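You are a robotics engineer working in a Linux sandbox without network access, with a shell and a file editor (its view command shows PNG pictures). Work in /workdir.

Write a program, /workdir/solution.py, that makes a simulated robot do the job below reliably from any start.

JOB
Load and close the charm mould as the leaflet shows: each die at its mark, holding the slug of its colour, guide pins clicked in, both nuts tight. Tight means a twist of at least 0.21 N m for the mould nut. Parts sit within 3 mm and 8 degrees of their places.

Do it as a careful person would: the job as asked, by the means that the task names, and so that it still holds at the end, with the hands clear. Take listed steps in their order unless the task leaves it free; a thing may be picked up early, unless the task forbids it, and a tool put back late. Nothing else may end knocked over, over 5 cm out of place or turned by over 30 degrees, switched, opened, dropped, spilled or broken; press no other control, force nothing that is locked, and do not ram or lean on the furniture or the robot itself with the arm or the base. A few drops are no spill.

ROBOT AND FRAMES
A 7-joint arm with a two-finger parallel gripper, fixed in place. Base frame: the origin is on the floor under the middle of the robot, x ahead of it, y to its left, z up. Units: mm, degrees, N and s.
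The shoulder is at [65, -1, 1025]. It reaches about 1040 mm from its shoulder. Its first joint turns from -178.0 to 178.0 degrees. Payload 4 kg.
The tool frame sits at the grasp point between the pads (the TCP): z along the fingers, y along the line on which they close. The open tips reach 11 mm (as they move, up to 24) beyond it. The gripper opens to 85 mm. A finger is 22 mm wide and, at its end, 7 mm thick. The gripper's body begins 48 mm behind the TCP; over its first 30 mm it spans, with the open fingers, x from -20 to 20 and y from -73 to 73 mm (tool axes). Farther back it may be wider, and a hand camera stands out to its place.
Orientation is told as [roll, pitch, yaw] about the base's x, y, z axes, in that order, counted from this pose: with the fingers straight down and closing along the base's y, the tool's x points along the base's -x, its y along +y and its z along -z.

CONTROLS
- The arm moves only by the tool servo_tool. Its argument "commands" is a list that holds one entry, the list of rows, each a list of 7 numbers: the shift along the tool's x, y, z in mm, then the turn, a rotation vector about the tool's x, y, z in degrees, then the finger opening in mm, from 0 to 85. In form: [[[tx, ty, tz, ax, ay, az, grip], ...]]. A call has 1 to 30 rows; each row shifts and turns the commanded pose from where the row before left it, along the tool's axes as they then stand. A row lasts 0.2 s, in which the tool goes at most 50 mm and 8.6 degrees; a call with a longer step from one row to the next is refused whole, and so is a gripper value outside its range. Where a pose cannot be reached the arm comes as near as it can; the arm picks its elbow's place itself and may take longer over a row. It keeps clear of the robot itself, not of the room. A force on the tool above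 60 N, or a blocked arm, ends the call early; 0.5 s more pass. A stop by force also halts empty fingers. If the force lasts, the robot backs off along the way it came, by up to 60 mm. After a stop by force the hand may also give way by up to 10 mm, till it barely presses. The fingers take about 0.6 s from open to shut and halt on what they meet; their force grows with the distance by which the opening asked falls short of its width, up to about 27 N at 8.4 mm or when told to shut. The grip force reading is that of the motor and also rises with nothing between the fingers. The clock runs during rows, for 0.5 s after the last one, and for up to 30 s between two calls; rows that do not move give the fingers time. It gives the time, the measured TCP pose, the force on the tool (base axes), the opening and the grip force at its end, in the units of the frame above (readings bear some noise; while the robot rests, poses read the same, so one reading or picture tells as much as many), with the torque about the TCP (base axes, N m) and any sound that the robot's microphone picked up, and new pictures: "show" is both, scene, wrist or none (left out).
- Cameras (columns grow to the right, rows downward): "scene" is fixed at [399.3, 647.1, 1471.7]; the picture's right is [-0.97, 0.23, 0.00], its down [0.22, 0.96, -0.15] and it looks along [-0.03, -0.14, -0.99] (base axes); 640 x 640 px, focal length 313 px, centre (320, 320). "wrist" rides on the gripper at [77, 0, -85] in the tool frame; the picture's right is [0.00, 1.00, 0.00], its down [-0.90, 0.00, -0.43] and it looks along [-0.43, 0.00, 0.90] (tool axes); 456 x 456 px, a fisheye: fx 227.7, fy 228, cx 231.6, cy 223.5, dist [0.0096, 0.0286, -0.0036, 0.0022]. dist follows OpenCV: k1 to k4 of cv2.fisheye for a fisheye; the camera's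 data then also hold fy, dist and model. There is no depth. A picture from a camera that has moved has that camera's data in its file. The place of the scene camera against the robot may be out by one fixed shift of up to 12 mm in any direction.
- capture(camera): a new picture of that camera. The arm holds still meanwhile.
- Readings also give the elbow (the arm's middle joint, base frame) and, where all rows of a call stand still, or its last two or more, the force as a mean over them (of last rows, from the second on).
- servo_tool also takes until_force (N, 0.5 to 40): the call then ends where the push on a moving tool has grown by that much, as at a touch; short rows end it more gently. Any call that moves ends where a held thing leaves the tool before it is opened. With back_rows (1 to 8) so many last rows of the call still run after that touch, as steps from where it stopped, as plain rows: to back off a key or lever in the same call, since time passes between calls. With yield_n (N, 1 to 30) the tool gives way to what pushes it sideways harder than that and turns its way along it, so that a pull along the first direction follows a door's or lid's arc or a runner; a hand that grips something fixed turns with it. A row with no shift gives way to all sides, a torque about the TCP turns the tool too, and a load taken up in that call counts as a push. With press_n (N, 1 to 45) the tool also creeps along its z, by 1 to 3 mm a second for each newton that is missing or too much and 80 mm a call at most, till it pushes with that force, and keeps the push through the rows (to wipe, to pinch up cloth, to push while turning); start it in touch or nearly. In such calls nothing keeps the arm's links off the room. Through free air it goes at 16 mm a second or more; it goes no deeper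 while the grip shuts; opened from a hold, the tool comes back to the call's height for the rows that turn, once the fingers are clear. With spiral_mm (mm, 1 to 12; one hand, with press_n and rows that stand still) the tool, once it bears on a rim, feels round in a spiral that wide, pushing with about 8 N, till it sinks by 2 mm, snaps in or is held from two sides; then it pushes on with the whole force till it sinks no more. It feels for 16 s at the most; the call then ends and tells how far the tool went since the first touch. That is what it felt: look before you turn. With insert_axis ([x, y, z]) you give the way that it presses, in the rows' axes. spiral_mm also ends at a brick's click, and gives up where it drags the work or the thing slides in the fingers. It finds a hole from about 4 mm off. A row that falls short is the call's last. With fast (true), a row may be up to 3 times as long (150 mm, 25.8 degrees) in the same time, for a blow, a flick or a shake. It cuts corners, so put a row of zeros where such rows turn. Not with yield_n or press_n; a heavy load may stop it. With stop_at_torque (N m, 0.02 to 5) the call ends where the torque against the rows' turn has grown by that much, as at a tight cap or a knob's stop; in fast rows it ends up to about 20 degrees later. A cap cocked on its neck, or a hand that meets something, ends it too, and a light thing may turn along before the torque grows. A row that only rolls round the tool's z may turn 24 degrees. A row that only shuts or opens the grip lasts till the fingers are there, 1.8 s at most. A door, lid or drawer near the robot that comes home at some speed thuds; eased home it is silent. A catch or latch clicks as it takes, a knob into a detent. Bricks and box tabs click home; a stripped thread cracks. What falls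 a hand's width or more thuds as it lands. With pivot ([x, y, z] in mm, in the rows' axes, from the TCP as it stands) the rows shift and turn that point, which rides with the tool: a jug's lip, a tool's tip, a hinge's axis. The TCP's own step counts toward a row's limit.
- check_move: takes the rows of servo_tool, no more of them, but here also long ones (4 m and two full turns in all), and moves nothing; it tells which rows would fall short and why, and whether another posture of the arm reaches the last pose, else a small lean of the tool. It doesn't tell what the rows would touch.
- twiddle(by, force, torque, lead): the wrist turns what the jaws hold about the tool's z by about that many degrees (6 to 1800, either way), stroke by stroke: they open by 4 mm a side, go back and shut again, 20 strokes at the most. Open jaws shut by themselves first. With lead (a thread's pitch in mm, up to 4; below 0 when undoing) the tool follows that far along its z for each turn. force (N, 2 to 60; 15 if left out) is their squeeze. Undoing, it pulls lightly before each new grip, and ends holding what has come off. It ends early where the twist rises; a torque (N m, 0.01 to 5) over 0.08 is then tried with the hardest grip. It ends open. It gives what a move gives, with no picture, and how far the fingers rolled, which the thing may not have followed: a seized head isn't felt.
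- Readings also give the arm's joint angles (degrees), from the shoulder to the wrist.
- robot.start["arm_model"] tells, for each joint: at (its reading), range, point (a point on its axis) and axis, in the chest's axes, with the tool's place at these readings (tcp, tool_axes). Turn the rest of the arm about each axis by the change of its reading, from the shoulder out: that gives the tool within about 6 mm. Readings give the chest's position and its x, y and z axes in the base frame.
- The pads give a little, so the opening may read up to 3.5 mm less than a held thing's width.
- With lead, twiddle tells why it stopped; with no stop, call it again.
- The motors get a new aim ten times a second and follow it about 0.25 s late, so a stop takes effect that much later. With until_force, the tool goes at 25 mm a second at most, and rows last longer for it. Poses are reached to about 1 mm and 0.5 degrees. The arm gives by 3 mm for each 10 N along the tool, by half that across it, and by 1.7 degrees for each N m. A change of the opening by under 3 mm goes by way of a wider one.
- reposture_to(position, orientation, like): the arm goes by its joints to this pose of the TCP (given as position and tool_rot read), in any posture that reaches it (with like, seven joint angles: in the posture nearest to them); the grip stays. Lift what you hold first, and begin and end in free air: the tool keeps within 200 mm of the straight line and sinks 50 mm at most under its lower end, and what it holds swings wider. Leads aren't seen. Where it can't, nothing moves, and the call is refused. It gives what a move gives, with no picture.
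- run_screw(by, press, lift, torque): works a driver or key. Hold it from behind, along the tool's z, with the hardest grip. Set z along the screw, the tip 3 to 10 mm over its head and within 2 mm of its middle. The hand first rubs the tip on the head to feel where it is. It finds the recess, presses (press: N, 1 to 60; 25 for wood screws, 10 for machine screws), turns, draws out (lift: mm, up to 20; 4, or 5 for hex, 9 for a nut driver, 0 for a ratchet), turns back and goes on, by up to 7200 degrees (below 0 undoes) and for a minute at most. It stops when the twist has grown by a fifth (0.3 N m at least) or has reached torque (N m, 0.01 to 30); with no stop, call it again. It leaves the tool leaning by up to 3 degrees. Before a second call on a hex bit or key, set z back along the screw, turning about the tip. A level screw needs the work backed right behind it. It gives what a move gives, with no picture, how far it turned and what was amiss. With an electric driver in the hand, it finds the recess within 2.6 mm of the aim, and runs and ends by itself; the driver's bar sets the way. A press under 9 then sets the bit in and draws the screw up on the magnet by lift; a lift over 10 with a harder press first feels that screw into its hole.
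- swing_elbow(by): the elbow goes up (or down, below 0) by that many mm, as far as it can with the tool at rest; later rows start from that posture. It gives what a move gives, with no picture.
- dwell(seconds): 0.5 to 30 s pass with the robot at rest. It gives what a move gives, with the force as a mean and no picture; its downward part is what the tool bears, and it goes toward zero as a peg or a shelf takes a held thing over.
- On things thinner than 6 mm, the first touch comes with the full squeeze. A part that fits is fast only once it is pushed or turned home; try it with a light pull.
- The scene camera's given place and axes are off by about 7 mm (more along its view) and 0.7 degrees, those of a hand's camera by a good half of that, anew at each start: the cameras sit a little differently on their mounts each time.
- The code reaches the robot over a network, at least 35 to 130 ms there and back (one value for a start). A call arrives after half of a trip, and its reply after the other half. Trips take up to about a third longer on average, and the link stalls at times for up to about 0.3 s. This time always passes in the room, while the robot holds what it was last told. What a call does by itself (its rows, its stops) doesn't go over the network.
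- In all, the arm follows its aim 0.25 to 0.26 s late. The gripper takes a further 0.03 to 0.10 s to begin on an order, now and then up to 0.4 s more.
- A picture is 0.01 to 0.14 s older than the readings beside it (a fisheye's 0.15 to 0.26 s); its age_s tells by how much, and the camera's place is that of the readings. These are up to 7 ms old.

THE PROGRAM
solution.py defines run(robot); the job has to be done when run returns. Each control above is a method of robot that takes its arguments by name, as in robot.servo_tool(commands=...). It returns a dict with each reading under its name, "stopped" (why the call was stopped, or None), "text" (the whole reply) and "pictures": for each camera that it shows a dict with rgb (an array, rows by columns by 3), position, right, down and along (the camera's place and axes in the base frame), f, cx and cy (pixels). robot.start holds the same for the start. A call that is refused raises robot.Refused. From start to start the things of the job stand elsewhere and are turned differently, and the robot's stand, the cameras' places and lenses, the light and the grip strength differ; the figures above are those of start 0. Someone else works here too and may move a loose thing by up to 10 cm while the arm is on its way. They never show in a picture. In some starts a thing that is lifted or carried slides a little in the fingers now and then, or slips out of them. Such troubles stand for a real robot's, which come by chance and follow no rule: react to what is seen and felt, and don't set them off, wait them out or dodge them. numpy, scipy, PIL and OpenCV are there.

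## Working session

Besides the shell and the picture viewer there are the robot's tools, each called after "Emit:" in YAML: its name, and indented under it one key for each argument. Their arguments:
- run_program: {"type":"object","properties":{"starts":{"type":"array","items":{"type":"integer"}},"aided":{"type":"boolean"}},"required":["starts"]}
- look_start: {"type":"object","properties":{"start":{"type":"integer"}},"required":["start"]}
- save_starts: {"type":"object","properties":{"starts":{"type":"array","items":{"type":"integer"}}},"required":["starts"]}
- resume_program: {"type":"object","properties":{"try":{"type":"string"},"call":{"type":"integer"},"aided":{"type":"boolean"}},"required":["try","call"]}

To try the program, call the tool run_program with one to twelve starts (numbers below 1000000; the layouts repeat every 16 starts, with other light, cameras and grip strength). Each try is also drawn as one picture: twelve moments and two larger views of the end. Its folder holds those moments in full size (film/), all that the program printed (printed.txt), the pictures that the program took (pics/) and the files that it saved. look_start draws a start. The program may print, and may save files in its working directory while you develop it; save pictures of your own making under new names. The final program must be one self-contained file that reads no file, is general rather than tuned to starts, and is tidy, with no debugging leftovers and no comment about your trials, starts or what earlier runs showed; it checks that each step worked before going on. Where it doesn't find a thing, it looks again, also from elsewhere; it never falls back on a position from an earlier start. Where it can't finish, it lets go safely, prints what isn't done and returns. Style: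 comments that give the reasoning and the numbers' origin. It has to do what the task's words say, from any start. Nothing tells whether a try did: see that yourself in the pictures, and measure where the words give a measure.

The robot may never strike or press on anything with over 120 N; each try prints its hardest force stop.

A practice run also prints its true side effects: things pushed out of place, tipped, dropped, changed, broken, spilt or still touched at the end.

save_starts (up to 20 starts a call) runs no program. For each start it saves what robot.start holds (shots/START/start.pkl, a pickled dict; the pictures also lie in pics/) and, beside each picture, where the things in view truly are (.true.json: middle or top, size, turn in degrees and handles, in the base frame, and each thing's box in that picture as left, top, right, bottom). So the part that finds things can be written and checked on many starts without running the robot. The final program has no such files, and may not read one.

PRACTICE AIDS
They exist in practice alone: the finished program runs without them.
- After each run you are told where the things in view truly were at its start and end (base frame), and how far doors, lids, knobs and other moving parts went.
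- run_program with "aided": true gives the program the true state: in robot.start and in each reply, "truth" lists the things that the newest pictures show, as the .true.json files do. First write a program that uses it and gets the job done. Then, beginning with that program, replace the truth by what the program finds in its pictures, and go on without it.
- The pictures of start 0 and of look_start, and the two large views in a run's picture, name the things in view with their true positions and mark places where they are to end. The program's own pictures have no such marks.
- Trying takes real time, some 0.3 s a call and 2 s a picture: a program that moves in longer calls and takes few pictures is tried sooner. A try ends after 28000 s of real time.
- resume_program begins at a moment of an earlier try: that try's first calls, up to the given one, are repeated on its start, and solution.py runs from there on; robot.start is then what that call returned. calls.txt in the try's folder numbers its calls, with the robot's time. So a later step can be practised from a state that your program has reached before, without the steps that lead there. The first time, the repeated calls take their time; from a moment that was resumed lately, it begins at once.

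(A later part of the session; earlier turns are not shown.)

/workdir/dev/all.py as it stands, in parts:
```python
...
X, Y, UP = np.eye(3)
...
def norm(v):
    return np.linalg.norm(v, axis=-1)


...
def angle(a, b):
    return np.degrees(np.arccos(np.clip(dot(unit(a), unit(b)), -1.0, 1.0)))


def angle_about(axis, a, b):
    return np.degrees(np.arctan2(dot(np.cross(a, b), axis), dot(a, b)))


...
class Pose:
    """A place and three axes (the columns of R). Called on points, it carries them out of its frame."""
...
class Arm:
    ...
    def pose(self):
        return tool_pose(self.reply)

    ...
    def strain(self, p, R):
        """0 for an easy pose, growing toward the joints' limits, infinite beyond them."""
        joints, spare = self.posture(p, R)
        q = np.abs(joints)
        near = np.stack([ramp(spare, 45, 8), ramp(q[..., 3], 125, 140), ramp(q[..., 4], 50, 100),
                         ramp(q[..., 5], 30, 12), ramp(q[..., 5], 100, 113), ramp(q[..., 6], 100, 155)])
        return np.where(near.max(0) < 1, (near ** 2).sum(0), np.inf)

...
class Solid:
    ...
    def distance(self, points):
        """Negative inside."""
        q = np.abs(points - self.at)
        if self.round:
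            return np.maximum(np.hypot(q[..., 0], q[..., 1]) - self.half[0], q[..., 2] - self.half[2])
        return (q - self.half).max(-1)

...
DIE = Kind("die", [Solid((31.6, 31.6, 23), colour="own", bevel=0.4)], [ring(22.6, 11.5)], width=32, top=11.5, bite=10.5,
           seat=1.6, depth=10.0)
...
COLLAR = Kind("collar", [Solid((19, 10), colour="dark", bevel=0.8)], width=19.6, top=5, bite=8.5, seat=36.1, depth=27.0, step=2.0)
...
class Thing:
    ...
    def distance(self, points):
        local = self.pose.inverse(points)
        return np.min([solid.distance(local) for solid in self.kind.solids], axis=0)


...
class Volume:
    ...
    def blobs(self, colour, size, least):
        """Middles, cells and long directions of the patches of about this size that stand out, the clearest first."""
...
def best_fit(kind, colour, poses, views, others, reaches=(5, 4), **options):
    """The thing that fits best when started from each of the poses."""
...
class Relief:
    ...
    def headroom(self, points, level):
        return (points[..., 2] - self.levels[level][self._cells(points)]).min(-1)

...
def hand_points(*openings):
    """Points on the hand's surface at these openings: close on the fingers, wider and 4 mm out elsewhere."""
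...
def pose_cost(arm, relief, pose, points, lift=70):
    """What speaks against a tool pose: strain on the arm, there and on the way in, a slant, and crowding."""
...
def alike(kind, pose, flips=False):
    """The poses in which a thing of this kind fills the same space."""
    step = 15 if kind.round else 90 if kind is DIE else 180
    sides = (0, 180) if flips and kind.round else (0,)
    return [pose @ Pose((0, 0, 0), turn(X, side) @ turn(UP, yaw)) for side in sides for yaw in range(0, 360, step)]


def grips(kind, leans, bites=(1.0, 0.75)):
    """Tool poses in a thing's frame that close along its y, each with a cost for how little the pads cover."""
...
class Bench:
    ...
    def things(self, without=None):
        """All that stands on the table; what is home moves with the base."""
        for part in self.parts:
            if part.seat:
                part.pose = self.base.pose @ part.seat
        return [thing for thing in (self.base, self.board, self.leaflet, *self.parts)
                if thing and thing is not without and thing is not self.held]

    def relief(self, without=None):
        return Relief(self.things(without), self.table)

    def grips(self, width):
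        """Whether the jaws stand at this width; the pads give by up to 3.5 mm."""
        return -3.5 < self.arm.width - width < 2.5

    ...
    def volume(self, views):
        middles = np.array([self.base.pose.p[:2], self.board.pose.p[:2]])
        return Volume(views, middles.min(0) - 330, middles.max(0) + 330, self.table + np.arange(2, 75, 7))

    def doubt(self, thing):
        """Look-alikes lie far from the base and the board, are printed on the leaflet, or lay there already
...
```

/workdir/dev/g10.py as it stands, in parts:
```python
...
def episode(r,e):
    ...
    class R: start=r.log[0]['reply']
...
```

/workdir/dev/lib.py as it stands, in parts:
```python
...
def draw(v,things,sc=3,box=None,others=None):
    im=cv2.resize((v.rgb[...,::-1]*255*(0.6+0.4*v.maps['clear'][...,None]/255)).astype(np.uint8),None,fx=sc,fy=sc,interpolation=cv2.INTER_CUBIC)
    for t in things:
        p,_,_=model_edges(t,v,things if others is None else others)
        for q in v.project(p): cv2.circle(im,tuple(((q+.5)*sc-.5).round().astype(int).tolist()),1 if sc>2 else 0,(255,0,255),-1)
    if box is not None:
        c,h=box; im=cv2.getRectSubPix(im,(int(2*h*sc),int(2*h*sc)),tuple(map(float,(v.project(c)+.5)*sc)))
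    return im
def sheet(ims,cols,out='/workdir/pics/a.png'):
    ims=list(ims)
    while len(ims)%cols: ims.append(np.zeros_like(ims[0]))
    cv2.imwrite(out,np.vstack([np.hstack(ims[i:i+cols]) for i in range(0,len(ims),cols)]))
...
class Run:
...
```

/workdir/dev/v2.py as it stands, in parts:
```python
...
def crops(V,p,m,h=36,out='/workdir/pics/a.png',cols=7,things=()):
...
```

```bash
cd /workdir/dev; cat > w1.py <<'E'
from v2 import *
r=Run('015_start86'); j,V,T,more=episode(r,0)
th=r.things(2); j.base,j.board=th[:2]; j.parts=th[3:]
c=[t for t in j.parts if t.kind is COLLAR and not t.seat][0]
print(c.pose.p,c.pose.R[:,2],j.base.pose([112,17,0]),j.base.pose([-112,-17,0]))
rel=j.relief(c); kind=COLLAR; arm=j.arm
seats=alike(kind,j.base.pose@Pose((112,17,kind.seat))); poses=alike(kind,c.pose,flips=True)
taking, leaving = hand_points(kind.width, kind.width + 11), hand_points(kind.width, kind.width + 7)
for g,w in grips(kind,(33,-33,45,-45,57,-57,68,-68)):
    a=[pose_cost(arm,rel,p@g,taking) for p in poses]; b=[pose_cost(arm,rel,s@g,leaving) for s in seats]
    st=[arm.strain((p@g).p,(p@g).R) for p in poses if angle((p@g).R[:,2],-UP)<85]
    hr=max(rel.headroom((p@g)(taking),0) for p in poses)
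    print(round(angle_about(Y,-UP,g.R[:,2])),g.p.round(1),f'{w:.2f} pick {min(a):.1f} strain {min(st):.1f} head {hr:.1f} place {min(b):.1f}')
E
python3 w1.py
```

```text
[420.4  406.62 798.86] [-0.5  -0.86  0.  ] [392.55 657.4  805.99] [179.1  581.42 805.19]
33 [11.9  0.  22.6] 2.10 pick inf strain 1.0 head -18.0 place 1.3
33 [11.9  0.  24.8] 3.47 pick inf strain 1.0 head -18.0 place 1.3
33 [ 8.9  0.  22.6] 0.99 pick inf strain 1.0 head -20.9 place 1.3
33 [ 8.9  0.  24.8] 2.16 pick inf strain 1.0 head -20.9 place 1.3
-33 [-11.9   0.   22.6] 2.10 pick inf strain 1.0 head -2.1 place 1.3
-33 [-11.9   0.   24.8] 3.47 pick inf strain 1.0 head -2.1 place 1.3
-33 [-8.9  0.  22.6] 0.99 pick inf strain 1.0 head -5.1 place 1.3
-33 [-8.9  0.  24.8] 2.16 pick inf strain 1.0 head -5.1 place 1.3
45 [11.2  0.  21.3] 0.74 pick inf strain 0.5 head -5.1 place 1.9
45 [11.2  0.  23.4] 1.84 pick inf strain 0.5 head -5.1 place 1.9
45 [14.2  0.  21.3] 1.94 pick inf strain 0.5 head -2.1 place 1.9
45 [14.2  0.  23.4] 3.13 pick inf strain 0.5 head -2.1 place 1.9
45 [ 8.2  0.  21.3] 0.62 pick inf strain 0.5 head -8.1 place 1.9
45 [ 8.2  0.  23.4] 1.64 pick inf strain 0.5 head -8.1 place 1.9
-45 [-11.2   0.   21.3] 0.74 pick inf strain 0.5 head -5.1 place 1.9
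-45 [-11.2   0.   23.4] 1.84 pick inf strain 0.5 head -5.1 place 1.9
-45 [-14.2   0.   21.3] 1.94 pick inf strain 0.5 head -2.1 place 1.9
-45 [-14.2   0.   23.4] 3.13 pick inf strain 0.5 head -2.1 place 1.9
-45 [-8.2  0.  21.3] 0.62 pick inf strain 0.5 head -8.1 place 1.9
-45 [-8.2  0.  23.4] 1.64 pick inf strain 0.5 head -8.1 place 1.9
57 [16.1  0.  18.8] 1.11 pick inf strain 0.2 head -1.5 place 4.1
57 [16.1  0.  20.9] 2.22 pick inf strain 0.2 head -1.5 place 3.1
57 [19.1  0.  18.8] 2.81 pick inf strain 0.2 head 1.5 place 6.0
57 [13.1  0.  18.8] 0.50 pick inf strain 0.2 head -4.5 place 3.1
57 [13.1  0.  20.9] 1.45 pick inf strain 0.2 head -4.5 place 2.7
-57 [-16.1   0.   18.8] 1.11 pick inf strain 0.2 head -1.5 place 3.7
-57 [-16.1   0.   20.9] 2.22 pick inf strain 0.2 head -1.5 place 2.9
-57 [-19.1   0.   18.8] 2.81 pick inf strain 0.2 head 1.5 place 5.6
-57 [-13.1   0.   18.8] 0.50 pick inf strain 0.2 head -4.5 place 2.9
-57 [-13.1   0.   20.9] 1.45 pick inf strain 0.2 head -4.5 place 2.7
68 [20.1  0.  15.7] 1.79 pick 0.4 strain 0.0 head 2.2 place inf
68 [20.1  0.  17.8] 2.62 pick 0.4 strain 0.0 head 2.3 place inf
68 [17.1  0.  15.7] 0.65 pick inf strain 0.0 head -0.7 place inf
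68 [17.1  0.  17.8] 1.55 pick inf strain 0.0 head -0.7 place inf
-68 [-20.1   0.   15.7] 1.79 pick 0.7 strain 0.0 head 2.2 place inf
-68 [-20.1   0.   17.8] 2.62 pick 0.7 strain 0.0 head 2.3 place inf
-68 [-17.1   0.   15.7] 0.65 pick inf strain 0.0 head -0.7 place inf
-68 [-17.1   0.   17.8] 1.55 pick inf strain 0.0 head -0.7 place inf
```

```bash
cd /workdir/dev; python3 dg.py 015_start91 | cut -c1-300; cat ../runs/015_start91/printed.txt | cut -c1-200; grep -n "stock\|collar" ../runs/015_start91/dbg.txt | cut -c1-160 | tail -32
```

```text
 fetch red die @18 lean 27 short 1.0 off 0.6 1.2 0.5
 fetch yellow die @34 lean 0 short 0.7 SETBACK the yellow die does not sit in its place 
 stock [ 53.26 531.28 789.27] 0 @51 15
 fetch yellow die @63 lean 14 short 0.8 off 0.6 0.9 0.6
 fetch blue die @76 lean 0 short 0.6 off 0.3 0.6 0.5
 fetch green die @89 lean 3 short 0.9 off 0.3 -0.2 0.4
 fetch red slug @102 lean 0 short 0.6 off 0.5 1.1 0.3
 fetch yellow slug @116 lean 0
 INJECT slug 0.6 
 stock [275.27 405.98 789.27] 0 @125 15
 fetch yellow slug @138 lean 0 short 0.2 off 0.4 -0.1 0.1
 fetch blue slug @150 lean 0 
 stock [277.92 382.06 789.27] 0 @158 15
 fetch blue slug @172 lean 0 short 0.3 off 0.6 -0.3 0.2
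 fetch green slug @185 lean 0 short 0.1 off 0.9 0.9 0.1
 fetch pin @198 lean 1 short 5.1 off 0.3 -0.6 0.3
 fetch pin @211 lean 1 short 5.2 off 0.4 -0.2 0.7
 fetch plate @224 lean 0 short 0.2 off 0.6 -0.7 0.4
 fetch collar @238 lean 12
 INJECT collar 0.4 
 stock [468.37 377.32 789.27] 0 @247 14
 fetch collar @259 lean 12 short -0.2 off 1.4 0.7 0.2 
 stock [254.26 556.93 789.27] 0 @273 15
 fetch collar @287 SETBACK the collar is not where it was 
 stock [435.08 436.98 789.27] 1 @289 15
 fetch collar @312 SETBACK there is no room to grip the collar 
 stock [533.51 162.17 789.27] 2 @313 15
 fetch collar @337 SETBACK the collar is not where it was 
 stock [432.5 516.4 789.27] 3 @340 14 
 stock [488.31 257.18 789.27] 4 @363 15
 fetch collar @386 SETBACK there is no room to grip the collar 
 stock [459.7 300.56 789.27] 5 @387 14 
END die[-72, 1, 2]t0 slu[-73, 0, 16]t0 die[-24, 0, 2]t0 slu[-24, 0, 16]t180 die[24, 0, 2]t0 slu[24, 0, 16]t0 die[72, 0, 2]t0 slu[71, 0, 16]t0 pla[0, 1, 39]t0 col[-112, -15, 37]t0 col[-265, 94, -19]t0 pin[-108, 21, 19]t0 nut[-109, 418, -11]t0 pin[108, -20, 19]t0 nut[-159, 453, -11]t0
Setback: the yellow die does not sit in its place.
solution.py:136: RuntimeWarning: invalid value encountered in arccos
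  at_shoulder = np.arccos((self.upper ** 2 + span ** 2 - self.fore ** 2) / (2 * self.upper * span))
solution.py:137: RuntimeWarning: invalid value encountered in arccos
  at_elbow = np.arccos((span ** 2 - self.upper ** 2 - self.fore ** 2) / (2 * self.upper * self.fore))
Setback: the yellow slug slipped out.
Setback: the blue slug slipped out.
Setback: the collar slipped out.
Setback: the collar is not to be seen.
Setback: the collar is not where it was.
Setback: there is no room to grip the collar.
Setback: the collar is not where it was.
Setback: the collar is not to be seen.
Setback: there is no room to grip the collar.
Setback: the collar is not to be seen.
Not done: a collar, a nut, a nut, tightening the nuts.
470:< stock cpu 25.12 14
476:   collar 0.79 err[ 0.1 -0.2 -0.7] tilt 0/0
477:> fetch collar call 259
479:  hover collar 0.81 moved [-0.63 -0.18  0.  ] err[-0.5 -0.4 -0.7] tilt 0/0
488:  grip collar [ 0.1   0.01 -0.  ] [ 0. -0.  0.] err[-0.1 -0.9 -0.6] tilt 0/0
497:> confirm collar call 272
503:> stock [254.26 556.93 789.27] 0 call 273
516:< stock cpu 23.36 15
522:   collar 0.55 err[-11.8 -89.6   3.3] tilt 57/0
523:> fetch collar call 287
525:  hover collar 0.18 moved [ 1.17  1.24 -0.  ] err[-10.7 -88.4   3.3] tilt 57/0
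526:< fetch SETBACK the collar is not where it was
530:> stock [435.08 436.98 789.27] 1 call 289
552:< stock cpu 25.24 15
558:   collar 0.52 err[  8.7  34.8 -67.7] tilt 119/0
559:> fetch collar call 312
560:< fetch SETBACK there is no room to grip the collar
564:> stock [533.51 162.17 789.27] 2 call 313
587:< stock cpu 20.46 15
593:   collar 0.69 err[-3.7 -2.5  2.7] tilt 90/0
594:> fetch collar call 337
597:  hover collar 0.3 moved [0.68 1.   0.  ] err[-3.  -1.5  2.7] tilt 90/0
598:< fetch SETBACK the collar is not where it was
602:> stock [432.5  516.4  789.27] 3 call 340
623:< stock cpu 24.42 14
632:> stock [488.31 257.18 789.27] 4 call 363
654:< stock cpu 23.69 15
660:   collar 0.69 err[ 22.   25.4 -62.7] tilt 74/0
661:> fetch collar call 386
662:< fetch SETBACK there is no room to grip the collar
666:> stock [459.7  300.56 789.27] 5 call 387
688:< stock cpu 26.33 14
```

```bash
cd /workdir/dev; cat v2.py; cat > w2.py <<'E'
from v2 import *
r=Run('015_start91')
print([ (i,r.states[i]) for i in range(len(r.states))])
j,V,T,more=episode(r,6)
c=[t for t in T if t.kind is COLLAR]; print([t.pose.p for t in c])
p=np.array([443,520,786.])
ims=[]
for v in sorted(V,key=lambda v:norm(v.camera.p-p))[:8]:
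    ims.append(draw(v,[],3,(p,55)))
sheet(ims,4)
E
python3 w2.py
```

```text
from g10 import *
def crops(V,p,m,h=36,out='/workdir/pics/a.png',cols=7,things=()):
    ims=[];ms=[]
    for v in V:
        uv=v.project(p)
        if not (0<uv[0]<456 and 0<uv[1]<456): continue
        im=cv2.resize(cv2.getRectSubPix((v.rgb[...,::-1]*255).astype(np.uint8),(2*h,2*h),tuple(map(float,uv))),(144,144),interpolation=cv2.INTER_CUBIC)
        for t in things:
            for q in v.project(model_edges(t,v,[])[0]): cv2.circle(im,tuple(((q-uv+h)*72/h).round().astype(int).tolist()),0,(255,0,255),-1)
        ims.append(im)
        ms.append(cv2.cvtColor(cv2.resize(cv2.getRectSubPix((v.maps.get(m,v.maps['clear']*0)//4*3+v.maps['clear']//4),(2*h,2*h),tuple(map(float,uv))),(144,144)),cv2.COLOR_GRAY2BGR))
    o=[]
    for k in range(0,len(ims),cols):
        pad=[ims[0]*0]*(cols-len(ims[k:k+cols])); o+=ims[k:k+cols]+pad+ms[k:k+cols]+pad
    sheet(o,cols,out)
if __name__=='__main__':
    r=Run('014_start64'); j,V,T,more=episode(r,0); g=[t for t in T if t.kind is DIE and t.colour=='green'][0]
    j.parts=[t for t in j.parts if not (t.kind is DIE and t.colour=='green')]
    vol=j.volume(V); print(g.pose.p)
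    for p,patch,l in vol.blobs('green',32,0.02)[:8]: print(p,len(patch))
    t=best_fit(DIE,'green',[g.pose],V,j.things()); print(t.score,j.doubt(t),[round(fit(t.copy(),[v],j.things(),shift=(.1,)*3,tilt=(.1,)*3,reaches=(2,)),2) for v in V])
    crops(V,g.pose.p,'green',things=[t])
    r=Run('014_start72'); V=r.survey(); T=r.truth(r.pics[:14]); th=r.things(0)
    c=[t for t in T if t.kind is COLLAR]; print([(t.pose.p,t.tilt) for t in c],[t.pose.p for t in th if t.kind is COLLAR])
    c=[t for t in c if all(norm(t.pose.p-o.pose.p)>5 for o in th if o.kind is COLLAR)][0]
    crops(V[3:],c.pose.p,'dark',out='/workdir/pics/b.png')
    j.base,j.board,j.leaflet=th[:3]; j.parts=th[3:]; j.table=r.table; j.first_parts=[]
    vol=j.volume(V[3:])
    for p,patch,l in vol.blobs('dark',19.6,0.05)[:30]: print(p,len(patch),round(j.doubt(Thing(DIE,Pose(p))),2),[str(o) for o in j.things() if o.kind.radius<50 and o.distance(p)<=0])
    t=best_fit(COLLAR,None,[c.pose],V[3:],j.things()); print(t.score,t.pose.p)
[(0, 17), (1, 51), (2, 62), (3, 125), (4, 137), (5, 158), (6, 171), (7, 247), (8, 258), (9, 273), (10, 286), (11, 289), (12, 311), (13, 313), (14, 336), (15, 340), (16, 361), (17, 363), (18, 385), (19, 387), (20, 409), (21, 412)]
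[array([259., 561., 842.]), array([443., 520., 786.])]
```

View /workdir/pics/a.png

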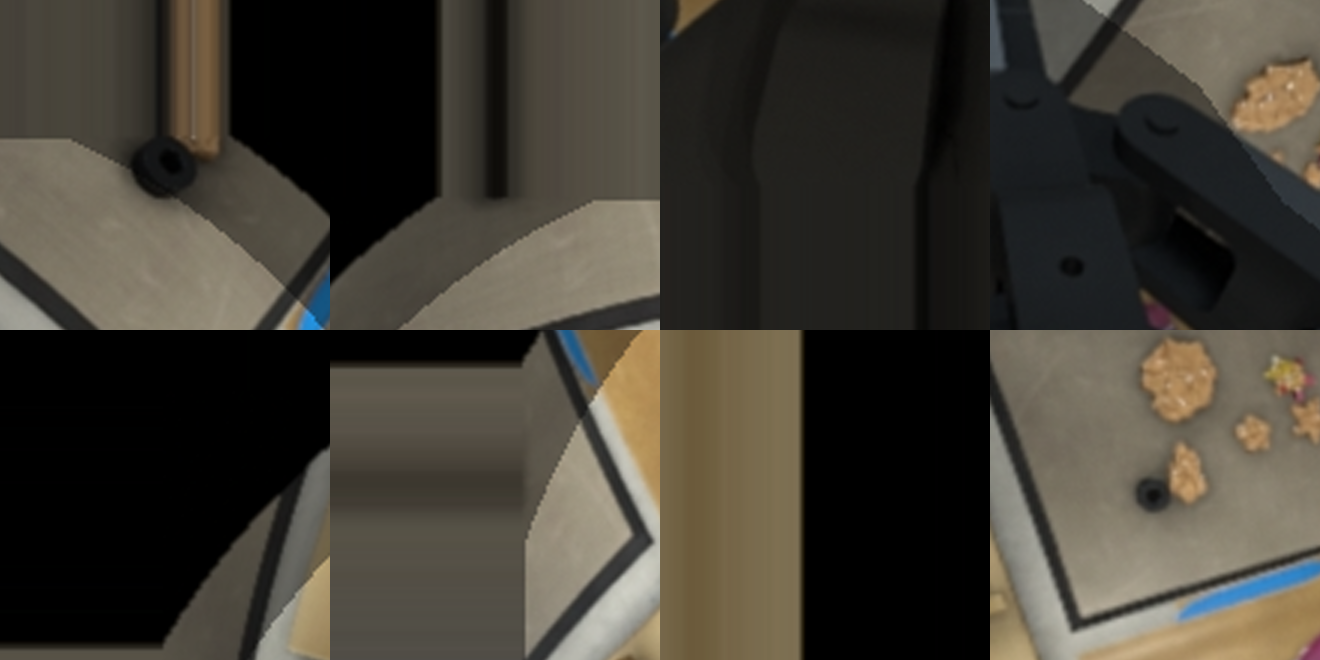

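```bash
cd /workdir/dev; cat > w2.py <<'E'
from v2 import *
r=Run('015_start91')
j,V,T,more=episode(r,7)
p=np.array([443,520,786.])
crops(V,p,'dark')
vol=j.volume(V)
for q,patch,l in vol.blobs('dark',19.6,0.02)[:25]: print(q,len(patch),round(j.doubt(Thing(DIE,Pose(q))),2),[str(o) for o in j.things() if o.kind.radius<50 and o.distance(q)<=0], '<<<' if norm(q-p)<15 else '')
t=best_fit(COLLAR,None,[Pose(p)],V,j.things()); print(t.score,t.pose.p,j.doubt(t))
E
python3 w2.py
```

```text
[439.22 520.31 788.27] 74 0.03 ['collar'] <<<
[261.72 557.81 837.27] 63 0.0 ['collar'] 
[-160.78  325.31  844.27] 540 0.2 [] 
[136.72 492.81 844.27] 245 0.0 [] 
[104.22 -39.69 837.27] 433 0.2 [] 
[189.22 512.81 844.27] 245 0.0 [] 
[516.72 -42.19 809.27] 478 0.07 [] 
[-160.78   32.81  830.27] 831 0.2 [] 
[351.72 -39.69 844.27] 150 0.13 [] 
[499.22 -39.69 788.27] 537 0.05 [] 
[269.22 -39.69 830.27] 838 0.2 [] 
[-160.78  287.81  830.27] 1155 0.2 [] 
[284.22 567.81 802.27] 85 0.0 [] 
[321.72 825.31 809.27] 68 0.16 [] 
[-45.78 590.31 795.27] 44 0.17 [] 
[-160.78  162.81  844.27] 1079 0.2 [] 
[191.72 777.81 788.27] 789 0.17 [] 
[-155.78  -12.19  788.27] 773 0.2 [] 
[451.72 -39.69 809.27] 1157 0.03 [] 
[219.22 807.81 788.27] 116 0.19 [] 
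[386.72  95.31 844.27] 571 0.0 [] 
[-163.28  617.81  844.27] 181 0.15 [] 
[266.72 207.81 844.27] 956 0.0 [] 
[-110.78  420.31  830.27] 1415 0.11 [] 
[269.22 812.81 788.27] 399 0.17 [] 
0.6111018528113583 [442.84 519.43 786.46] 0.03421500736665591
```

View /workdir/pics/a.png

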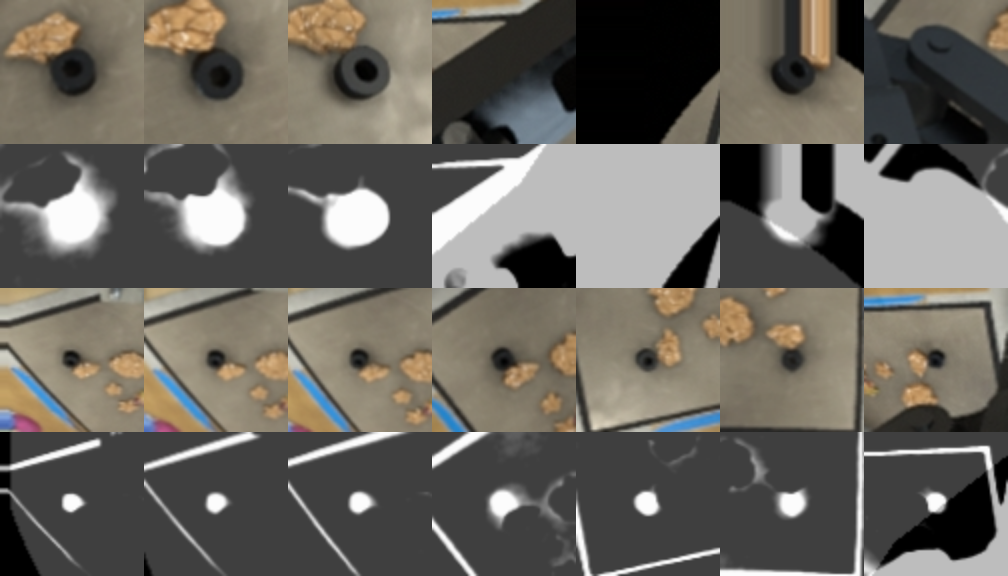

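```bash
cd /workdir/dev; python3 dg.py 015_start94 | tail -12 | cut -c1-300; cat ../runs/015_start94/printed.txt | cut -c1-200;  python3 dg.py 015_start91 34 50 | cut -c1-170
```

```text
 stock [512.15 245.67 788.83] 0 @154 15
 fetch pin @168 lean 22 short 6.4 push_home pin @185 SETBACK the pin does not click in 
 stock [198.03 400.95 788.83] 1 @193 14 
 stock [532.54 162.12 788.83] 2 @219 15
 fetch pin @244 SETBACK the pin is not where it was 
 stock [119.51 573.75 788.83] 3 @247 15
 fetch pin @271 SETBACK the jaws did not close on the pin 
 stock [198.34 610.66 788.83] 4 @278 15
 fetch pin @303 SETBACK the pin is not where it was 
 stock [797.64 213.95 788.83] 5 @306 15
 fetch pin @330 SETBACK the pin is not where it was 
END die[-72, -1, 2]t0 slu[-72, -1, 16]t0 die[-24, -1, 2]t0 slu[-25, 0, 16]t0 die[24, -1, 2]t0 slu[23, 0, 16]t0 die[71, -1, 2]t0 slu[71, -1, 16]t0 pla[95, 281, 9]t0 col[239, 356, -11]t0 col[284, 404, -11]t0 pin[-109, 18, 19]t1 nut[285, 331, -11]t0 pin[86, -25, 6]t90 nut[345, 299, -20]t0
Setback: the pin slipped out.
Setback: the pin does not click in.
Setback: the pin is not to be seen.
Setback: the pin is not where it was.
Setback: the jaws did not close on the pin.
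Setback: the pin is not where it was.
Setback: the pin is not where it was.
Not done: a pin, a plate, a collar, a collar, a nut, a nut, tightening the nuts.
 [34] 109.7 16 [188.6,314.5,860.6] [0.5,0.1,-87.3] F [0.27,-0.03,-0.04] w 43.7 PIC
 hover yellow die 0.88 moved [0.08 0.21 0.01] err[-0.2 -0.6 -0.2] tilt 0/0 yaw0.2
 [35] 111.0 3 [189.0,314.4,832.3] [0.5,0.1,-87.8] F [-0.1,-0.1,-0.2] w 43.7 
 [36] 112.5 2 {uf5} [189.1,314.8,815.3] [0.5,0.1,-87.8] F [-0.2,0.9,-0.1] w 43.7 
 [37] 113.4 1 [188.9,314.9,815.6] [0.1,0.3,-87.8] F [0.16,0.13,0.26] w 31.9 
 [38] 114.6 3 [189.4,314.5,840.0] [0.1,0.3,-87.8] F [-0.4,1.4,-1.2] w 31.9 
< fetch cpu 0.61 lean 0
 [39] 115.7 2 [189.1,314.6,875.3] [0.1,0.3,-87.8] F [0.7,0.7,-1.4] w 31.9 
 [40] 118.5 11 [184.7,513.3,876.6] [0.0,0.3,-157.2] F [0.06,0.39,-0.37] w 31.9 PIC
 grip yellow die [-0.11 0.07 -0.07] [ 0. -0. -0.] err[-0.8 0. -1.1] tilt 0/0 yaw0.8
 base 0.84 [-0.88 -0.82 -0.03] err[-0.5 -0.6 -0.6] tilt 0/0 yaw-0.6
 [41] 120.1 4 [184.5,512.4,850.8] [0.0,0.4,-157.6] F [-0.6,-0.01,-0.65] w 31.9 PIC
 base 0.85 [ 0.22 0.2 -0.02] err[-0.3 -0.4 -0.6] tilt 0/0 yaw-0.6
 [42] 121.2 2 [184.4,512.7,844.5] [0.0,0.3,-157.6] F [-0.5,0.8,-0.5] w 31.9 
 [43] 122.4 5 {uf3.5} [184.6,512.0,839.9] [0.0,0.4,-157.6] F [-0.4,0.0,0.0] w 31.9 {STOP3 f} 
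 [44] 123.6 3 {press_n: 4} [184.8,512.1,835.2] [0.0,0.4,-157.6] F [-0.2,-0.45,-0.87] w 31.9 
 [45] 140.9 3 {press_n: 6,spiral_mm: 4} [185.7,510.9,831.8] [-1.8,-0.2,-156.4] F [-0.45,-0.74,5.11] w 31.9 {went: [0.9,-1.5,0.5]} 
< lower cpu 0.03 short 0.7
 [46] 142.3 1 [185.5,511.0,831.7] [-1.8,-0.2,-156.4] F [0.07,0.33,-0.03] w 39.3 
 [47] 144.0 5 [192.8,504.4,868.1] [-0.7,-0.3,-156.4] F [0.06,-0.56,0.37] w 39.3 PIC
 base 0.83 [-0.39 0.09 -0. ] err[-0.7 -0.4 -0.6] tilt 0/0 yaw-0.7
 [48] 146.9 9 [133.0,515.9,892.1] [0.0,-25.1,160.2] F [-0.23,-0.17,-0.11] w 6.8 PIC
 [49] 149.1 6 [53.3,531.4,863.7] [0.3,0.0,159.8] F [0.12,-0.38,0.25] w 6.8 PIC
< confirm SETBACK the yellow die does not sit in its place
 [50] 150.3 2 [53.5,532.0,903.6] [0.2,-0.1,159.8] F [0.3,0.1,0.4] w 6.8 
< free_hand cpu 0.01 
```

```bash
cd /workdir/dev; cat > w3.py <<'E'
from lib import *
r=Run('015_start91')
for i in (44,45,46,47):
    l=r.log[i]; print(i,np.round(l['args']['commands'][0],2).tolist(),{k:v for k,v in l['args'].items() if k!='commands'}); print(l['reply']['text'][:900]); print()
E
python3 w3.py; grep -h -A3 "spiral_mm" ../runs/01[45]_*/dbg.txt | grep -v "^[<>]" | cut -c1-260 | sed 's/ T \[[^]]*\]//' | head -70
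```

```text
44 [[0.0, 0.0, 0.0, 0.0, 0.0, 0.0, 0.0], [0.0, 0.0, 0.0, 0.0, 0.0, 0.0, 0.0], [0.0, 0.0, 0.0, 0.0, 0.0, 0.0, 0.0]] {'show': 'none', 'press_n': 4, 'insert_axis': [-4.40324066550975e-06, -0.0008421550537730693, 0.9999996453776757]}
clock: 123.6
position: [184.8, 512.1, 835.2]
tool_rot: [0.0, 0.4, -157.6]
contact_force: [0.5, 0.7, -1.1]
mean force: [-0.2, -0.45, -0.87]
ft_torque: [0.01, -0.04, 0.0]
grip_width: 31.9
finger_force: 27.8
joint angles: [80.1, 41.5, 6.4, 86.9, -5.0, 51.6, -49.9]
elbow: [111.5, 276.0, 1338.6]
joints allow a turn about the tool's z of: [160.0, -270.0]
chest position: [-0.0, -0.1, 1024.8]
chest axes: [[1.0, 0.0, 0.0], [0.0, 1.0, 0.0], [0.0, 0.0, 1.0]]

45 [[0.0, 0.0, 0.0, 0.0, 0.0, 0.0, 0.0], [0.0, 0.0, 0.0, 0.0, 0.0, 0.0, 0.0], [0.0, 0.0, 0.0, 0.0, 0.0, 0.0, 0.0]] {'show': 'none', 'press_n': 6, 'insert_axis': [-0.0069812602979615525, 0.0, 0.9999756307053949], 'spiral_mm': 4}
clock: 140.9
position: [185.7, 510.9, 831.8]
tool_rot: [-1.8, -0.2, -156.4]
contact_force: [-9.0, 9.1, 4.8]
mean force: [-0.45, -0.74, 5.11]
ft_torque: [0.17, 0.18, -0.23]
grip_width: 31.9
finger_force: 28.8
joint angles: [77.9, 41.1, 4.4, 88.6, -5.5, 49.3, -47.4]
elbow: [122.5, 268.4, 1341.3]
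joints allow a turn about the tool's z of: [170.0, -270.0]
the tool went since the first touch: [0.9, -1.5, 0.5]
chest position: [-0.2, 0.0, 1024.8]
chest axes: [[1.0, 0.0, 0.0002], [0.0, 1.0, -0.0001], [-0.0002, 0.0001, 1.0]]

46 [[0.0, 0.0, 0.0, 0.0, 0.0, 0.0, 39.0]] {'show': 'none'}
clock: 142.3
position: [185.5, 511.0, 831.7]
tool_rot: [-1.8, -0.2, -156.4]
contact_force: [-0.1, -0.6, 0.8]
mean force: [0.07, 0.33, -0.03]
ft_torque: [0.02, 0.01, 0.02]
grip_width: 39.3
finger_force: 0.0
joint angles: [78.0, 41.1, 4.4, 88.6, -5.5, 49.3, -47.5]
elbow: [122.5, 268.4, 1341.3]
joints allow a turn about the tool's z of: [170.0, -270.0]
chest position: [-0.0, -0.1, 1024.8]
chest axes: [[1.0, 0.0, 0.0], [0.0, 1.0, 0.0], [0.0, 0.0, 1.0]]

47 [[-0.05, -0.42, -13.49, 0.0, -0.0, -0.0, 39.0], [-0.05, -0.42, -13.49, 0.0, 0.0, 0.0, 39.0], [-0.05, -0.42, -13.49, 0.0, 0.0, 0.0, 39.0], [0.0, 0.0, 0.0, 0.0, 0.0, 0.0, 39.0], [0.0, 0.0, 0.0, 0.0, 0.0, 0.0, 39.0]] {'show': 'wrist'}
clock: 144.0
position: [192.8, 504.4, 868.1]
tool_rot: [-0.7, -0.3, -156.4]
contact_force: [0.4, -0.6, -1.3]
mean force: [0.06, -0.56, 0.37]
ft_torque: [0.02, -0.01, 0.0]
grip_width: 39.3
finger_force: 0.1
joint angles: [77.7, 38.2, 5.0, 86.4, -4.5, 55.3, -47.7]
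elbow: [121.7, 254.3, 1353.1]
joints allow a turn about the tool's z of: [170.0, -270.0]
chest position: [-0.0, -0.1, 1024.8]
chest axes: [[1.0, 0.0, 0.0], [0.0, 1.0, 0.0], [0.0, 0.0, 1.0]]

    [48] 143.5 servo 3 {'press_n': 6, 'spiral_mm': 4} [219.0, 707.1, 832.0] [0.0, 12.8, -136.4] F [0.52, -1.8, 4.6] w 32.4 j3 -3.0 {'the tool went since the first touch': [-0.8, -0.7, -0.2], 'stopped in row 3': 'it sank and bears again, 
    [49] 144.6 servo 1  [219.0, 707.2, 832.0] [0.0, 12.8, -136.4] F [-0.04, -0.29, -0.02] w 39.9 j3 -3.0  
    [50] 146.2 servo 5  [219.0, 708.4, 870.9] [0.0, 12.8, -136.4] F [-0.16, -0.2, 0.02] w 39.9 j3 -3.2  PIC
--
    [63] 173.2 servo 3 {'press_n': 6, 'spiral_mm': 4} [186.2, 674.3, 830.9] [-0.4, 0.9, -135.6] F [-0.77, -1.14, 4.59] w 31.9 j3 -7.7 {'the tool went since the first touch': [-0.4, -1.2, 0.3], 'stopped in row 3': 'it sank and bears again, or
    [64] 174.3 servo 1  [186.2, 674.2, 830.8] [-0.4, 0.9, -135.6] F [-0.12, 0.34, -0.15] w 39.2 j3 -7.7  
    [65] 175.9 servo 5  [185.7, 673.6, 871.7] [-0.4, 0.9, -135.6] F [-0.07, -0.23, 0.35] w 39.2 j3 -7.7  PIC
--
    [78] 198.2 servo 3 {'press_n': 6, 'spiral_mm': 4} [154.0, 643.7, 833.9] [0.5, -0.1, -136.1] F [-0.78, -1.68, 3.24] w 31.9 j3 -7.6 {'the tool went since the first touch': [0.4, -0.9, -9.0], 'stopped in row 3': 'it sank and bears again,
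    [79] 199.2 servo 1  [154.0, 643.7, 833.8] [0.5, -0.1, -136.1] F [0.15, 0.24, 0.1] w 39.5 j3 -7.6  
    [80] 200.8 servo 5  [154.2, 643.4, 874.4] [0.5, -0.1, -136.1] F [-0.27, -0.12, 0.41] w 39.5 j3 -7.7  PIC
--
    [196] 421.9 servo 3 {'press_n': 6, 'spiral_mm': 4} [272.4, 779.5, 863.6] [1.2, 23.4, -105.8] F [-1.31, -0.48, 2.39] w 19.5 j3 24.0 {'the tool went since the first touch': [-1.3, -0.4, -27.0], 'stopped in row 3': 'it sank and bears agai
    [197] 422.9 servo 1  [272.2, 779.6, 862.7] [1.2, 23.4, -105.8] F [-0.22, 0.11, 1.24] w 27.0 j3 24.0  
    [198] 424.5 servo 5  [272.6, 780.0, 901.1] [1.2, 23.4, -105.8] F [-0.15, -0.2, 0.17] w 27.0 j3 24.2  PIC
--
    [212] 454.7 servo 3 {'press_n': 6, 'spiral_mm': 4} [135.7, 602.8, 864.2] [-0.1, -11.3, -136.4] F [0.01, -0.28, 2.88] w 18.5 j3 -0.2 {'the tool went since the first touch': [-1.3, -1.4, -26.8], 'stopped in row 3': 'it sank and bears ag
    [213] 455.7 servo 1  [135.7, 602.8, 864.1] [-0.1, -11.3, -136.4] F [0.03, -0.04, -0.04] w 26.9 j3 -0.2  
    [214] 457.3 servo 5  [135.6, 603.2, 902.3] [-0.1, -11.3, -136.4] F [-0.11, 0.23, 0.54] w 26.9 j3 -0.3  PIC
--
    [37] 121.2 servo 3 {'press_n': 6, 'spiral_mm': 4} [181.4, 737.2, 835.8] [0.1, 13.0, -140.9] F [0.7, -0.36, 3.43] w 32.0 j3 33.3 {'the tool went since the first touch': [0.6, -1.1, -9.7], 'stopped in row 3': 'it sank and bears again, or 
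    [38] 122.8 servo 4 {'until_force': 8} [181.5, 737.2, 835.8] [0.1, 13.0, -141.0] F [-0.2, -0.2, 1.2] w 32.0 j3 33.1 {'stopped in row 4': 'the force on the tool changed by as much as was asked; the commanded p'} 
    [39] 124.1 servo 4  [181.2, 738.0, 855.3] [0.1, 13.0, -141.0] F [-0.6, 0.6, -0.5] w 32.0 j3 33.1  
--
    [56] 162.1 servo 3 {'press_n': 6, 'spiral_mm': 4} [184.7, 735.6, 834.8] [0.0, 10.5, -142.2] F [-0.41, 0.2, 5.2] w 32.0 j3 0.4 {'the tool went since the first touch': [2.8, -1.9, -0.5]} 
    [57] 163.7 servo 4 {'until_force': 8} [184.7, 736.1, 834.5] [0.1, 10.9, -142.2] F [0.5, -4.5, 13.8] w 32.0 j3 0.5  
    [58] 165.5 servo 1  [184.4, 735.7, 834.6] [0.0, 10.8, -142.2] F [-0.02, 0.03, 0.01] w 39.4 j3 0.5  
--
    [72] 190.4 servo 3 {'press_n': 6, 'spiral_mm': 4} [146.3, 704.5, 834.4] [0.6, -11.6, 38.2] F [0.4, -1.08, 2.99] w 32.0 j3 -36.9 {'the tool went since the first touch': [0.8, -0.6, -8.5], 'stopped in row 3': 'it sank and bears again, o
    [73] 191.3 servo 1  [146.3, 704.5, 834.2] [0.6, -11.6, 38.2] F [0.0, 0.2, 0.09] w 39.5 j3 -36.9  
    [74] 192.9 servo 5  [145.2, 704.9, 875.4] [0.6, -11.7, 38.2] F [-0.1, -0.1, 0.37] w 39.1 j3 -37.4  PIC
--
    [342] 756.2 servo 3 {'press_n': 6, 'spiral_mm': 4} [205.4, 772.0, 881.6] [0.1, 23.1, -97.1] F [-1.26, -1.84, 4.48] w 26.1 j3 -33.6 {'the tool went since the first touch': [0.0, -0.3, -0.1], 'stopped in row 3': 'it sank and bears again,
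    [343] 757.1 servo 1  [205.5, 772.0, 881.8] [0.1, 23.1, -97.1] F [0.07, 0.15, 0.01] w 34.1 j3 -33.6  
    [344] 758.7 servo 5  [205.5, 771.8, 920.9] [0.1, 23.1, -97.1] F [0.11, -0.16, 0.27] w 34.1 j3 -34.2  PIC
--
    [47] 133.4 servo 3 {'press_n': 6, 'spiral_mm': 4} [263.2, 614.8, 831.5] [0.4, 0.6, -169.6] F [-1.46, -2.09, 3.86] w 31.8 j3 0.3 {'the tool went since the first touch': [-0.2, -0.2, -8.7], 'stopped in row 3': 'it sank and bears again, or
    [48] 134.4 servo 1  [263.1, 614.8, 831.4] [0.4, 0.6, -169.6] F [0.0, 0.09, 0.27] w 39.6 j3 0.3  
    [49] 136.1 servo 5  [263.0, 614.1, 870.0] [0.3, 0.6, -169.6] F [0.09, 0.13, 0.44] w 39.6 j3 0.3  PIC
--
    [189] 380.4 servo 3 {'press_n': 6, 'spiral_mm': 4} [178.7, 580.9, 861.9] [1.2, 0.7, -63.6] F [-0.25, -1.81, 2.44] w 18.3 j3 -24.6 {'the tool went since the first touch': [-0.1, -1.1, -26.6], 'stopped in row 3': 'it sank and bears aga
    [190] 381.8 servo 1  [178.6, 580.8, 860.7] [1.1, 0.7, -63.6] F [0.08, -0.39, 1.11] w 26.6 j3 -24.6  
    [191] 383.4 servo 5  [178.6, 581.4, 899.3] [1.2, 0.7, -63.6] F [0.11, -0.29, 0.58] w 26.6 j3 -25.2  PIC
--
    [47] 133.9 servo 3 {'press_n': 6, 'spiral_mm': 4} [220.4, 501.2, 833.0] [0.0, 0.1, -135.7] F [-0.4, -1.5, 3.89] w 31.9 j3 -5.4 {'the tool went since the first touch': [-0.1, -0.4, -8.9], 'stopped in row 3': 'it sank and bears again, o
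    [48] 134.8 servo 1  [220.4, 501.2, 833.0] [0.0, 0.1, -135.7] F [-0.08, -0.11, 0.06] w 39.4 j3 -5.4  
    [49] 136.4 servo 5  [220.2, 501.1, 873.3] [0.0, 0.1, -135.7] F [-0.31, -0.2, 0.2] w 39.4 j3 -5.7  PIC
--
    [63] 176.2 servo 3 {'press_n': 6, 'spiral_mm': 4} [254.5, 532.2, 832.6] [-1.0, -0.7, -135.6] F [-0.41, -0.74, 5.07] w 32.0 j3 18.0 {'the tool went since the first touch': [1.3, -0.7, 0.0]} 
    [64] 178.0 servo 1  [254.5, 532.1, 832.6] [-1.0, -0.8, -135.6] F [-0.1, 0.2, 0.13] w 39.2 j3 18.0  
    [65] 179.5 servo 5  [255.8, 530.1, 870.1] [-0.6, -0.5, -135.6] F [-0.06, 0.19, 0.54] w 39.2 j3 18.7  PIC
--
    [251] 523.1 servo 3 {'press_n': 6, 'spiral_mm': 4} [305.0, 606.1, 881.3] [-0.3, -12.3, 149.8] F [-0.71, -0.07, 4.17] w 25.9 j3 5.6 {'the tool went since the first touch': [-1.4, 0.8, -9.7], 'stopped in row 3': 'it sank and bears again,
    [252] 524.1 servo 1  [305.0, 606.1, 881.3] [-0.3, -12.3, 149.8] F [-0.11, 0.29, 0.24] w 34.9 j3 5.6  
    [253] 525.6 servo 5  [303.9, 605.7, 920.7] [-0.3, -12.3, 149.8] F [0.04, 0.2, 0.32] w 35.1 j3 5.8  PIC
--
    [49] 136.4 servo 3 {'press_n': 6, 'spiral_mm': 4} [247.5, 575.3, 834.7] [0.4, 1.3, -99.6] F [0.33, -0.44, 3.7] w 32.1 j3 -10.9 {'the tool went since the first touch': [-0.3, 1.8, -9.9], 'stopped in row 3': 'it sank and bears again, or 
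    [50] 137.9 servo 4 {'until_force': 8} [247.5, 575.4, 834.7] [0.4, 1.3, -99.6] F [0.1, -0.3, 0.2] w 32.1 j3 -10.9 {'stopped in row 4': 'the force on the tool changed by as much as was asked; the commanded p'} 
    [51] 138.9 servo 1  [247.5, 575.5, 834.6] [0.4, 1.3, -99.6] F [0.0, -0.18, 0.24] w 39.4 j3 -10.9  
--
    [127] 339.9 servo 3 {'press_n': 6, 'spiral_mm': 4} [240.7, 528.8, 830.8] [-0.3, -0.1, -100.4] F [-1.17, -0.45, 4.98] w 31.9 j3 -30.4 {'the tool went since the first touch': [0.1, 0.3, -0.3]} 
    [128] 341.3 servo 1  [240.7, 528.7, 830.8] [-0.3, -0.2, -100.4] F [-0.09, 0.43, 0.02] w 39.6 j3 -30.4  
    [129] 342.9 servo 5  [243.1, 526.9, 868.0] [-0.4, -0.6, -100.9] F [-0.3, -0.09, 0.4] w 39.6 j3 -31.3  PIC
--
    [180] 453.5 servo 3 {'press_n': 6, 'spiral_mm': 4} [223.3, 433.3, 832.9] [0.6, -0.4, -100.1] F [-1.62, 0.47, 4.62] w 31.7 j3 -20.6 {'the tool went since the first touch': [-1.0, 1.2, 0.2], 'stopped in row 3': 'it sank and bears again,
    [181] 454.4 servo 1  [223.2, 433.3, 832.9] [0.6, -0.4, -100.1] F [-0.14, 0.18, 0.09] w 39.6 j3 -20.6  
    [182] 456.0 servo 5  [222.7, 433.0, 872.5] [0.6, -0.4, -100.1] F [-0.07, 0.23, 0.16] w 39.6 j3 -22.2  PIC
--
    [243] 546.2 servo 3 {'press_n': 6, 'spiral_mm': 4} [371.5, 676.8, 863.1] [-0.2, 11.6, -111.6] F [0.4, 0.63, 5.04] w 18.2 j3 -24.7 {'the tool went since the first touch': [11.4, -0.9, -0.4]} 
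    [244] 548.0 servo 1  [371.4, 676.5, 863.6] [-0.2, 11.6, -111.6] F [-0.18, -0.08, 0.25] w 26.6 j3 -24.6  
```

```bash
cd /workdir/dev; python3 dg.py 015_start94 168 193 | cut -c1-170; python3 dg.py 015_start82 | grep -n pin | cut -c1-200
```

```text
 [168] 374.8 11 [502.5,252.6,863.1] [-1.6,21.8,-46.5] F [0.33,-0.01,0.11] w 20.6 PIC
 hover pin 0.82 moved [-0.3 0.27 -0. ] err[-0.6 -0.1 -1.2] tilt 90/90
 [169] 376.1 3 [500.2,254.3,831.1] [-1.6,21.8,-46.5] F [0.4,0.0,-0.1] w 20.6 
 [170] 377.0 2 [502.7,253.5,832.3] [-1.6,21.8,-46.5] F [0.5,0.1,0.3] w 20.6 
 [171] 378.4 2 {uf5} [502.5,253.7,816.3] [-1.6,21.8,-46.5] F [-0.9,0.1,-0.5] w 20.6 
 [172] 379.4 1 [502.4,253.7,816.3] [-1.6,21.8,-46.5] F [0.12,-0.1,0.14] w 9.6 
 [173] 380.6 3 [504.0,252.0,839.9] [-1.6,21.8,-46.5] F [0.4,-0.1,-0.5] w 9.6 
< fetch cpu 3.03 lean 22
 [174] 381.7 2 [504.6,251.8,871.3] [-1.6,21.8,-46.5] F [-0.2,0.3,-1.2] w 9.6 
 [175] 385.2 14 [175.6,410.6,937.0] [0.1,-68.3,-24.7] F [-0.58,0.27,-0.39] w 9.6 PIC
 grip pin [-0.01 0.14 0.05] [0. 0. 0.] err[ 1.1 -1.1 0. ] tilt 0/179
 base 0.71 [ 0.87 -1.26 0.06] err[ 0.8 -0.9 -0.7] tilt 0/0 yaw0.6
 [176] 387.2 6 [177.3,409.6,870.2] [0.0,-68.3,-24.6] F [0.14,0.17,-0.64] w 9.6 PIC
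 base 0.58 [ 4.59 -1.13 0.15] err[ 5.3 -2. -0.5] tilt 0/0 yaw-0.6
 [177] 389.4 2 [179.9,410.2,863.0] [0.1,-68.2,-25.7] F [0.0,-0.4,-1.0] w 9.6 
 [178] 390.4 2 [180.9,410.0,862.9] [0.1,-68.2,-25.7] F [-0.2,0.2,0.1] w 9.6 
 [179] 391.5 4 {uf3.5} [180.8,409.7,860.9] [0.1,-68.2,-25.7] F [-0.2,0.5,0.4] w 9.6 {STOP3 f} 
 [180] 392.7 3 {press_n: 4} [180.7,409.9,860.7] [0.2,-68.4,-25.8] F [-0.69,-0.51,3.07] w 9.6 
 [181] 409.5 3 {press_n: 6,spiral_mm: 4} [176.8,406.5,857.0] [0.9,-68.7,-26.9] F [-0.32,0.22,5.61] w 9.6 {went: [-3.8,-3.1,-3.6]} 
< lower cpu 0.04 short 6.4
 [182] 412.1 10 {uf16} [176.4,406.6,844.1] [1.0,-69.0,-27.1] F [1.7,2.3,11.4] w 9.6 
 [183] 413.4 1 [176.1,406.5,844.2] [0.9,-69.0,-27.0] F [-0.15,0.04,0.1] w 16.8 
 [184] 415.2 6 [178.0,406.0,887.7] [0.3,-68.0,-26.3] F [0.34,-0.05,0.15] w 16.8 PIC
 [185] 417.7 1 [178.4,407.4,905.8] [0.3,-67.9,-26.3] F [0.2,0.8,-0.4] w 16.8 
 [186] 421.7 17 [202.0,399.5,896.1] [-0.4,-0.1,-119.9] F [-0.25,-0.11,0.18] w 0.1 PIC
 base 0.25 [-5.83 2.45 -0.01] err[-0.5 0.4 -0.5] tilt 0/0 yaw0.5
 [187] 423.6 1 [202.0,399.5,896.0] [-0.4,-0.2,-119.8] F [-0.16,0.07,-0.09] w 0.1 
 [188] 424.6 2 [198.0,400.0,882.0] [-0.4,-0.2,-119.8] F [0.4,0.4,-0.1] w 0.1 
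 [189] 425.6 2 [197.4,401.9,885.1] [-0.4,-0.2,-119.8] F [0.3,-0.2,-0.1] w 0.1 
 [190] 427.7 8 {uf24} [197.2,401.6,863.3] [-0.3,-0.2,-119.8] F [-0.1,-0.4,-0.3] w 0.1 
 [191] 428.7 2 [198.2,400.9,885.4] [-0.4,-0.1,-119.8] F [-0.3,-0.1,0.6] w 0.1 
< push_home SETBACK the pin does not click in
 [192] 429.5 1 [198.9,401.0,902.9] [-0.4,-0.1,-119.9] F [0.0,-0.1,-0.9] w 0.1 
< free_hand cpu 0.0 
10: fetch pin @135 lean 22 short 6.1 push_home pin @149 SETBACK the pin does not click in 
11: stock [299.7 759.66 789.78] 0 @156 15 push_home pin @175 off 1.1 -0.0 0.5
12: fetch pin @184 lean 1 short 5.9 off 0.0 -0.2 0.1
33:END die[-71, -1, 2]t0 slu[-71, 0, 16]t0 die[-24, 0, 2]t0 slu[-23, 0, 16]t0 die[24, 0, 2]t0 slu[24, 0, 16]t0 die[72, 0, 2]t0 slu[71, 1, 16]t0 pla[-1, -1, 39]t0 col[-112, -18, 37]t0 col[111, 18, 36]t
```

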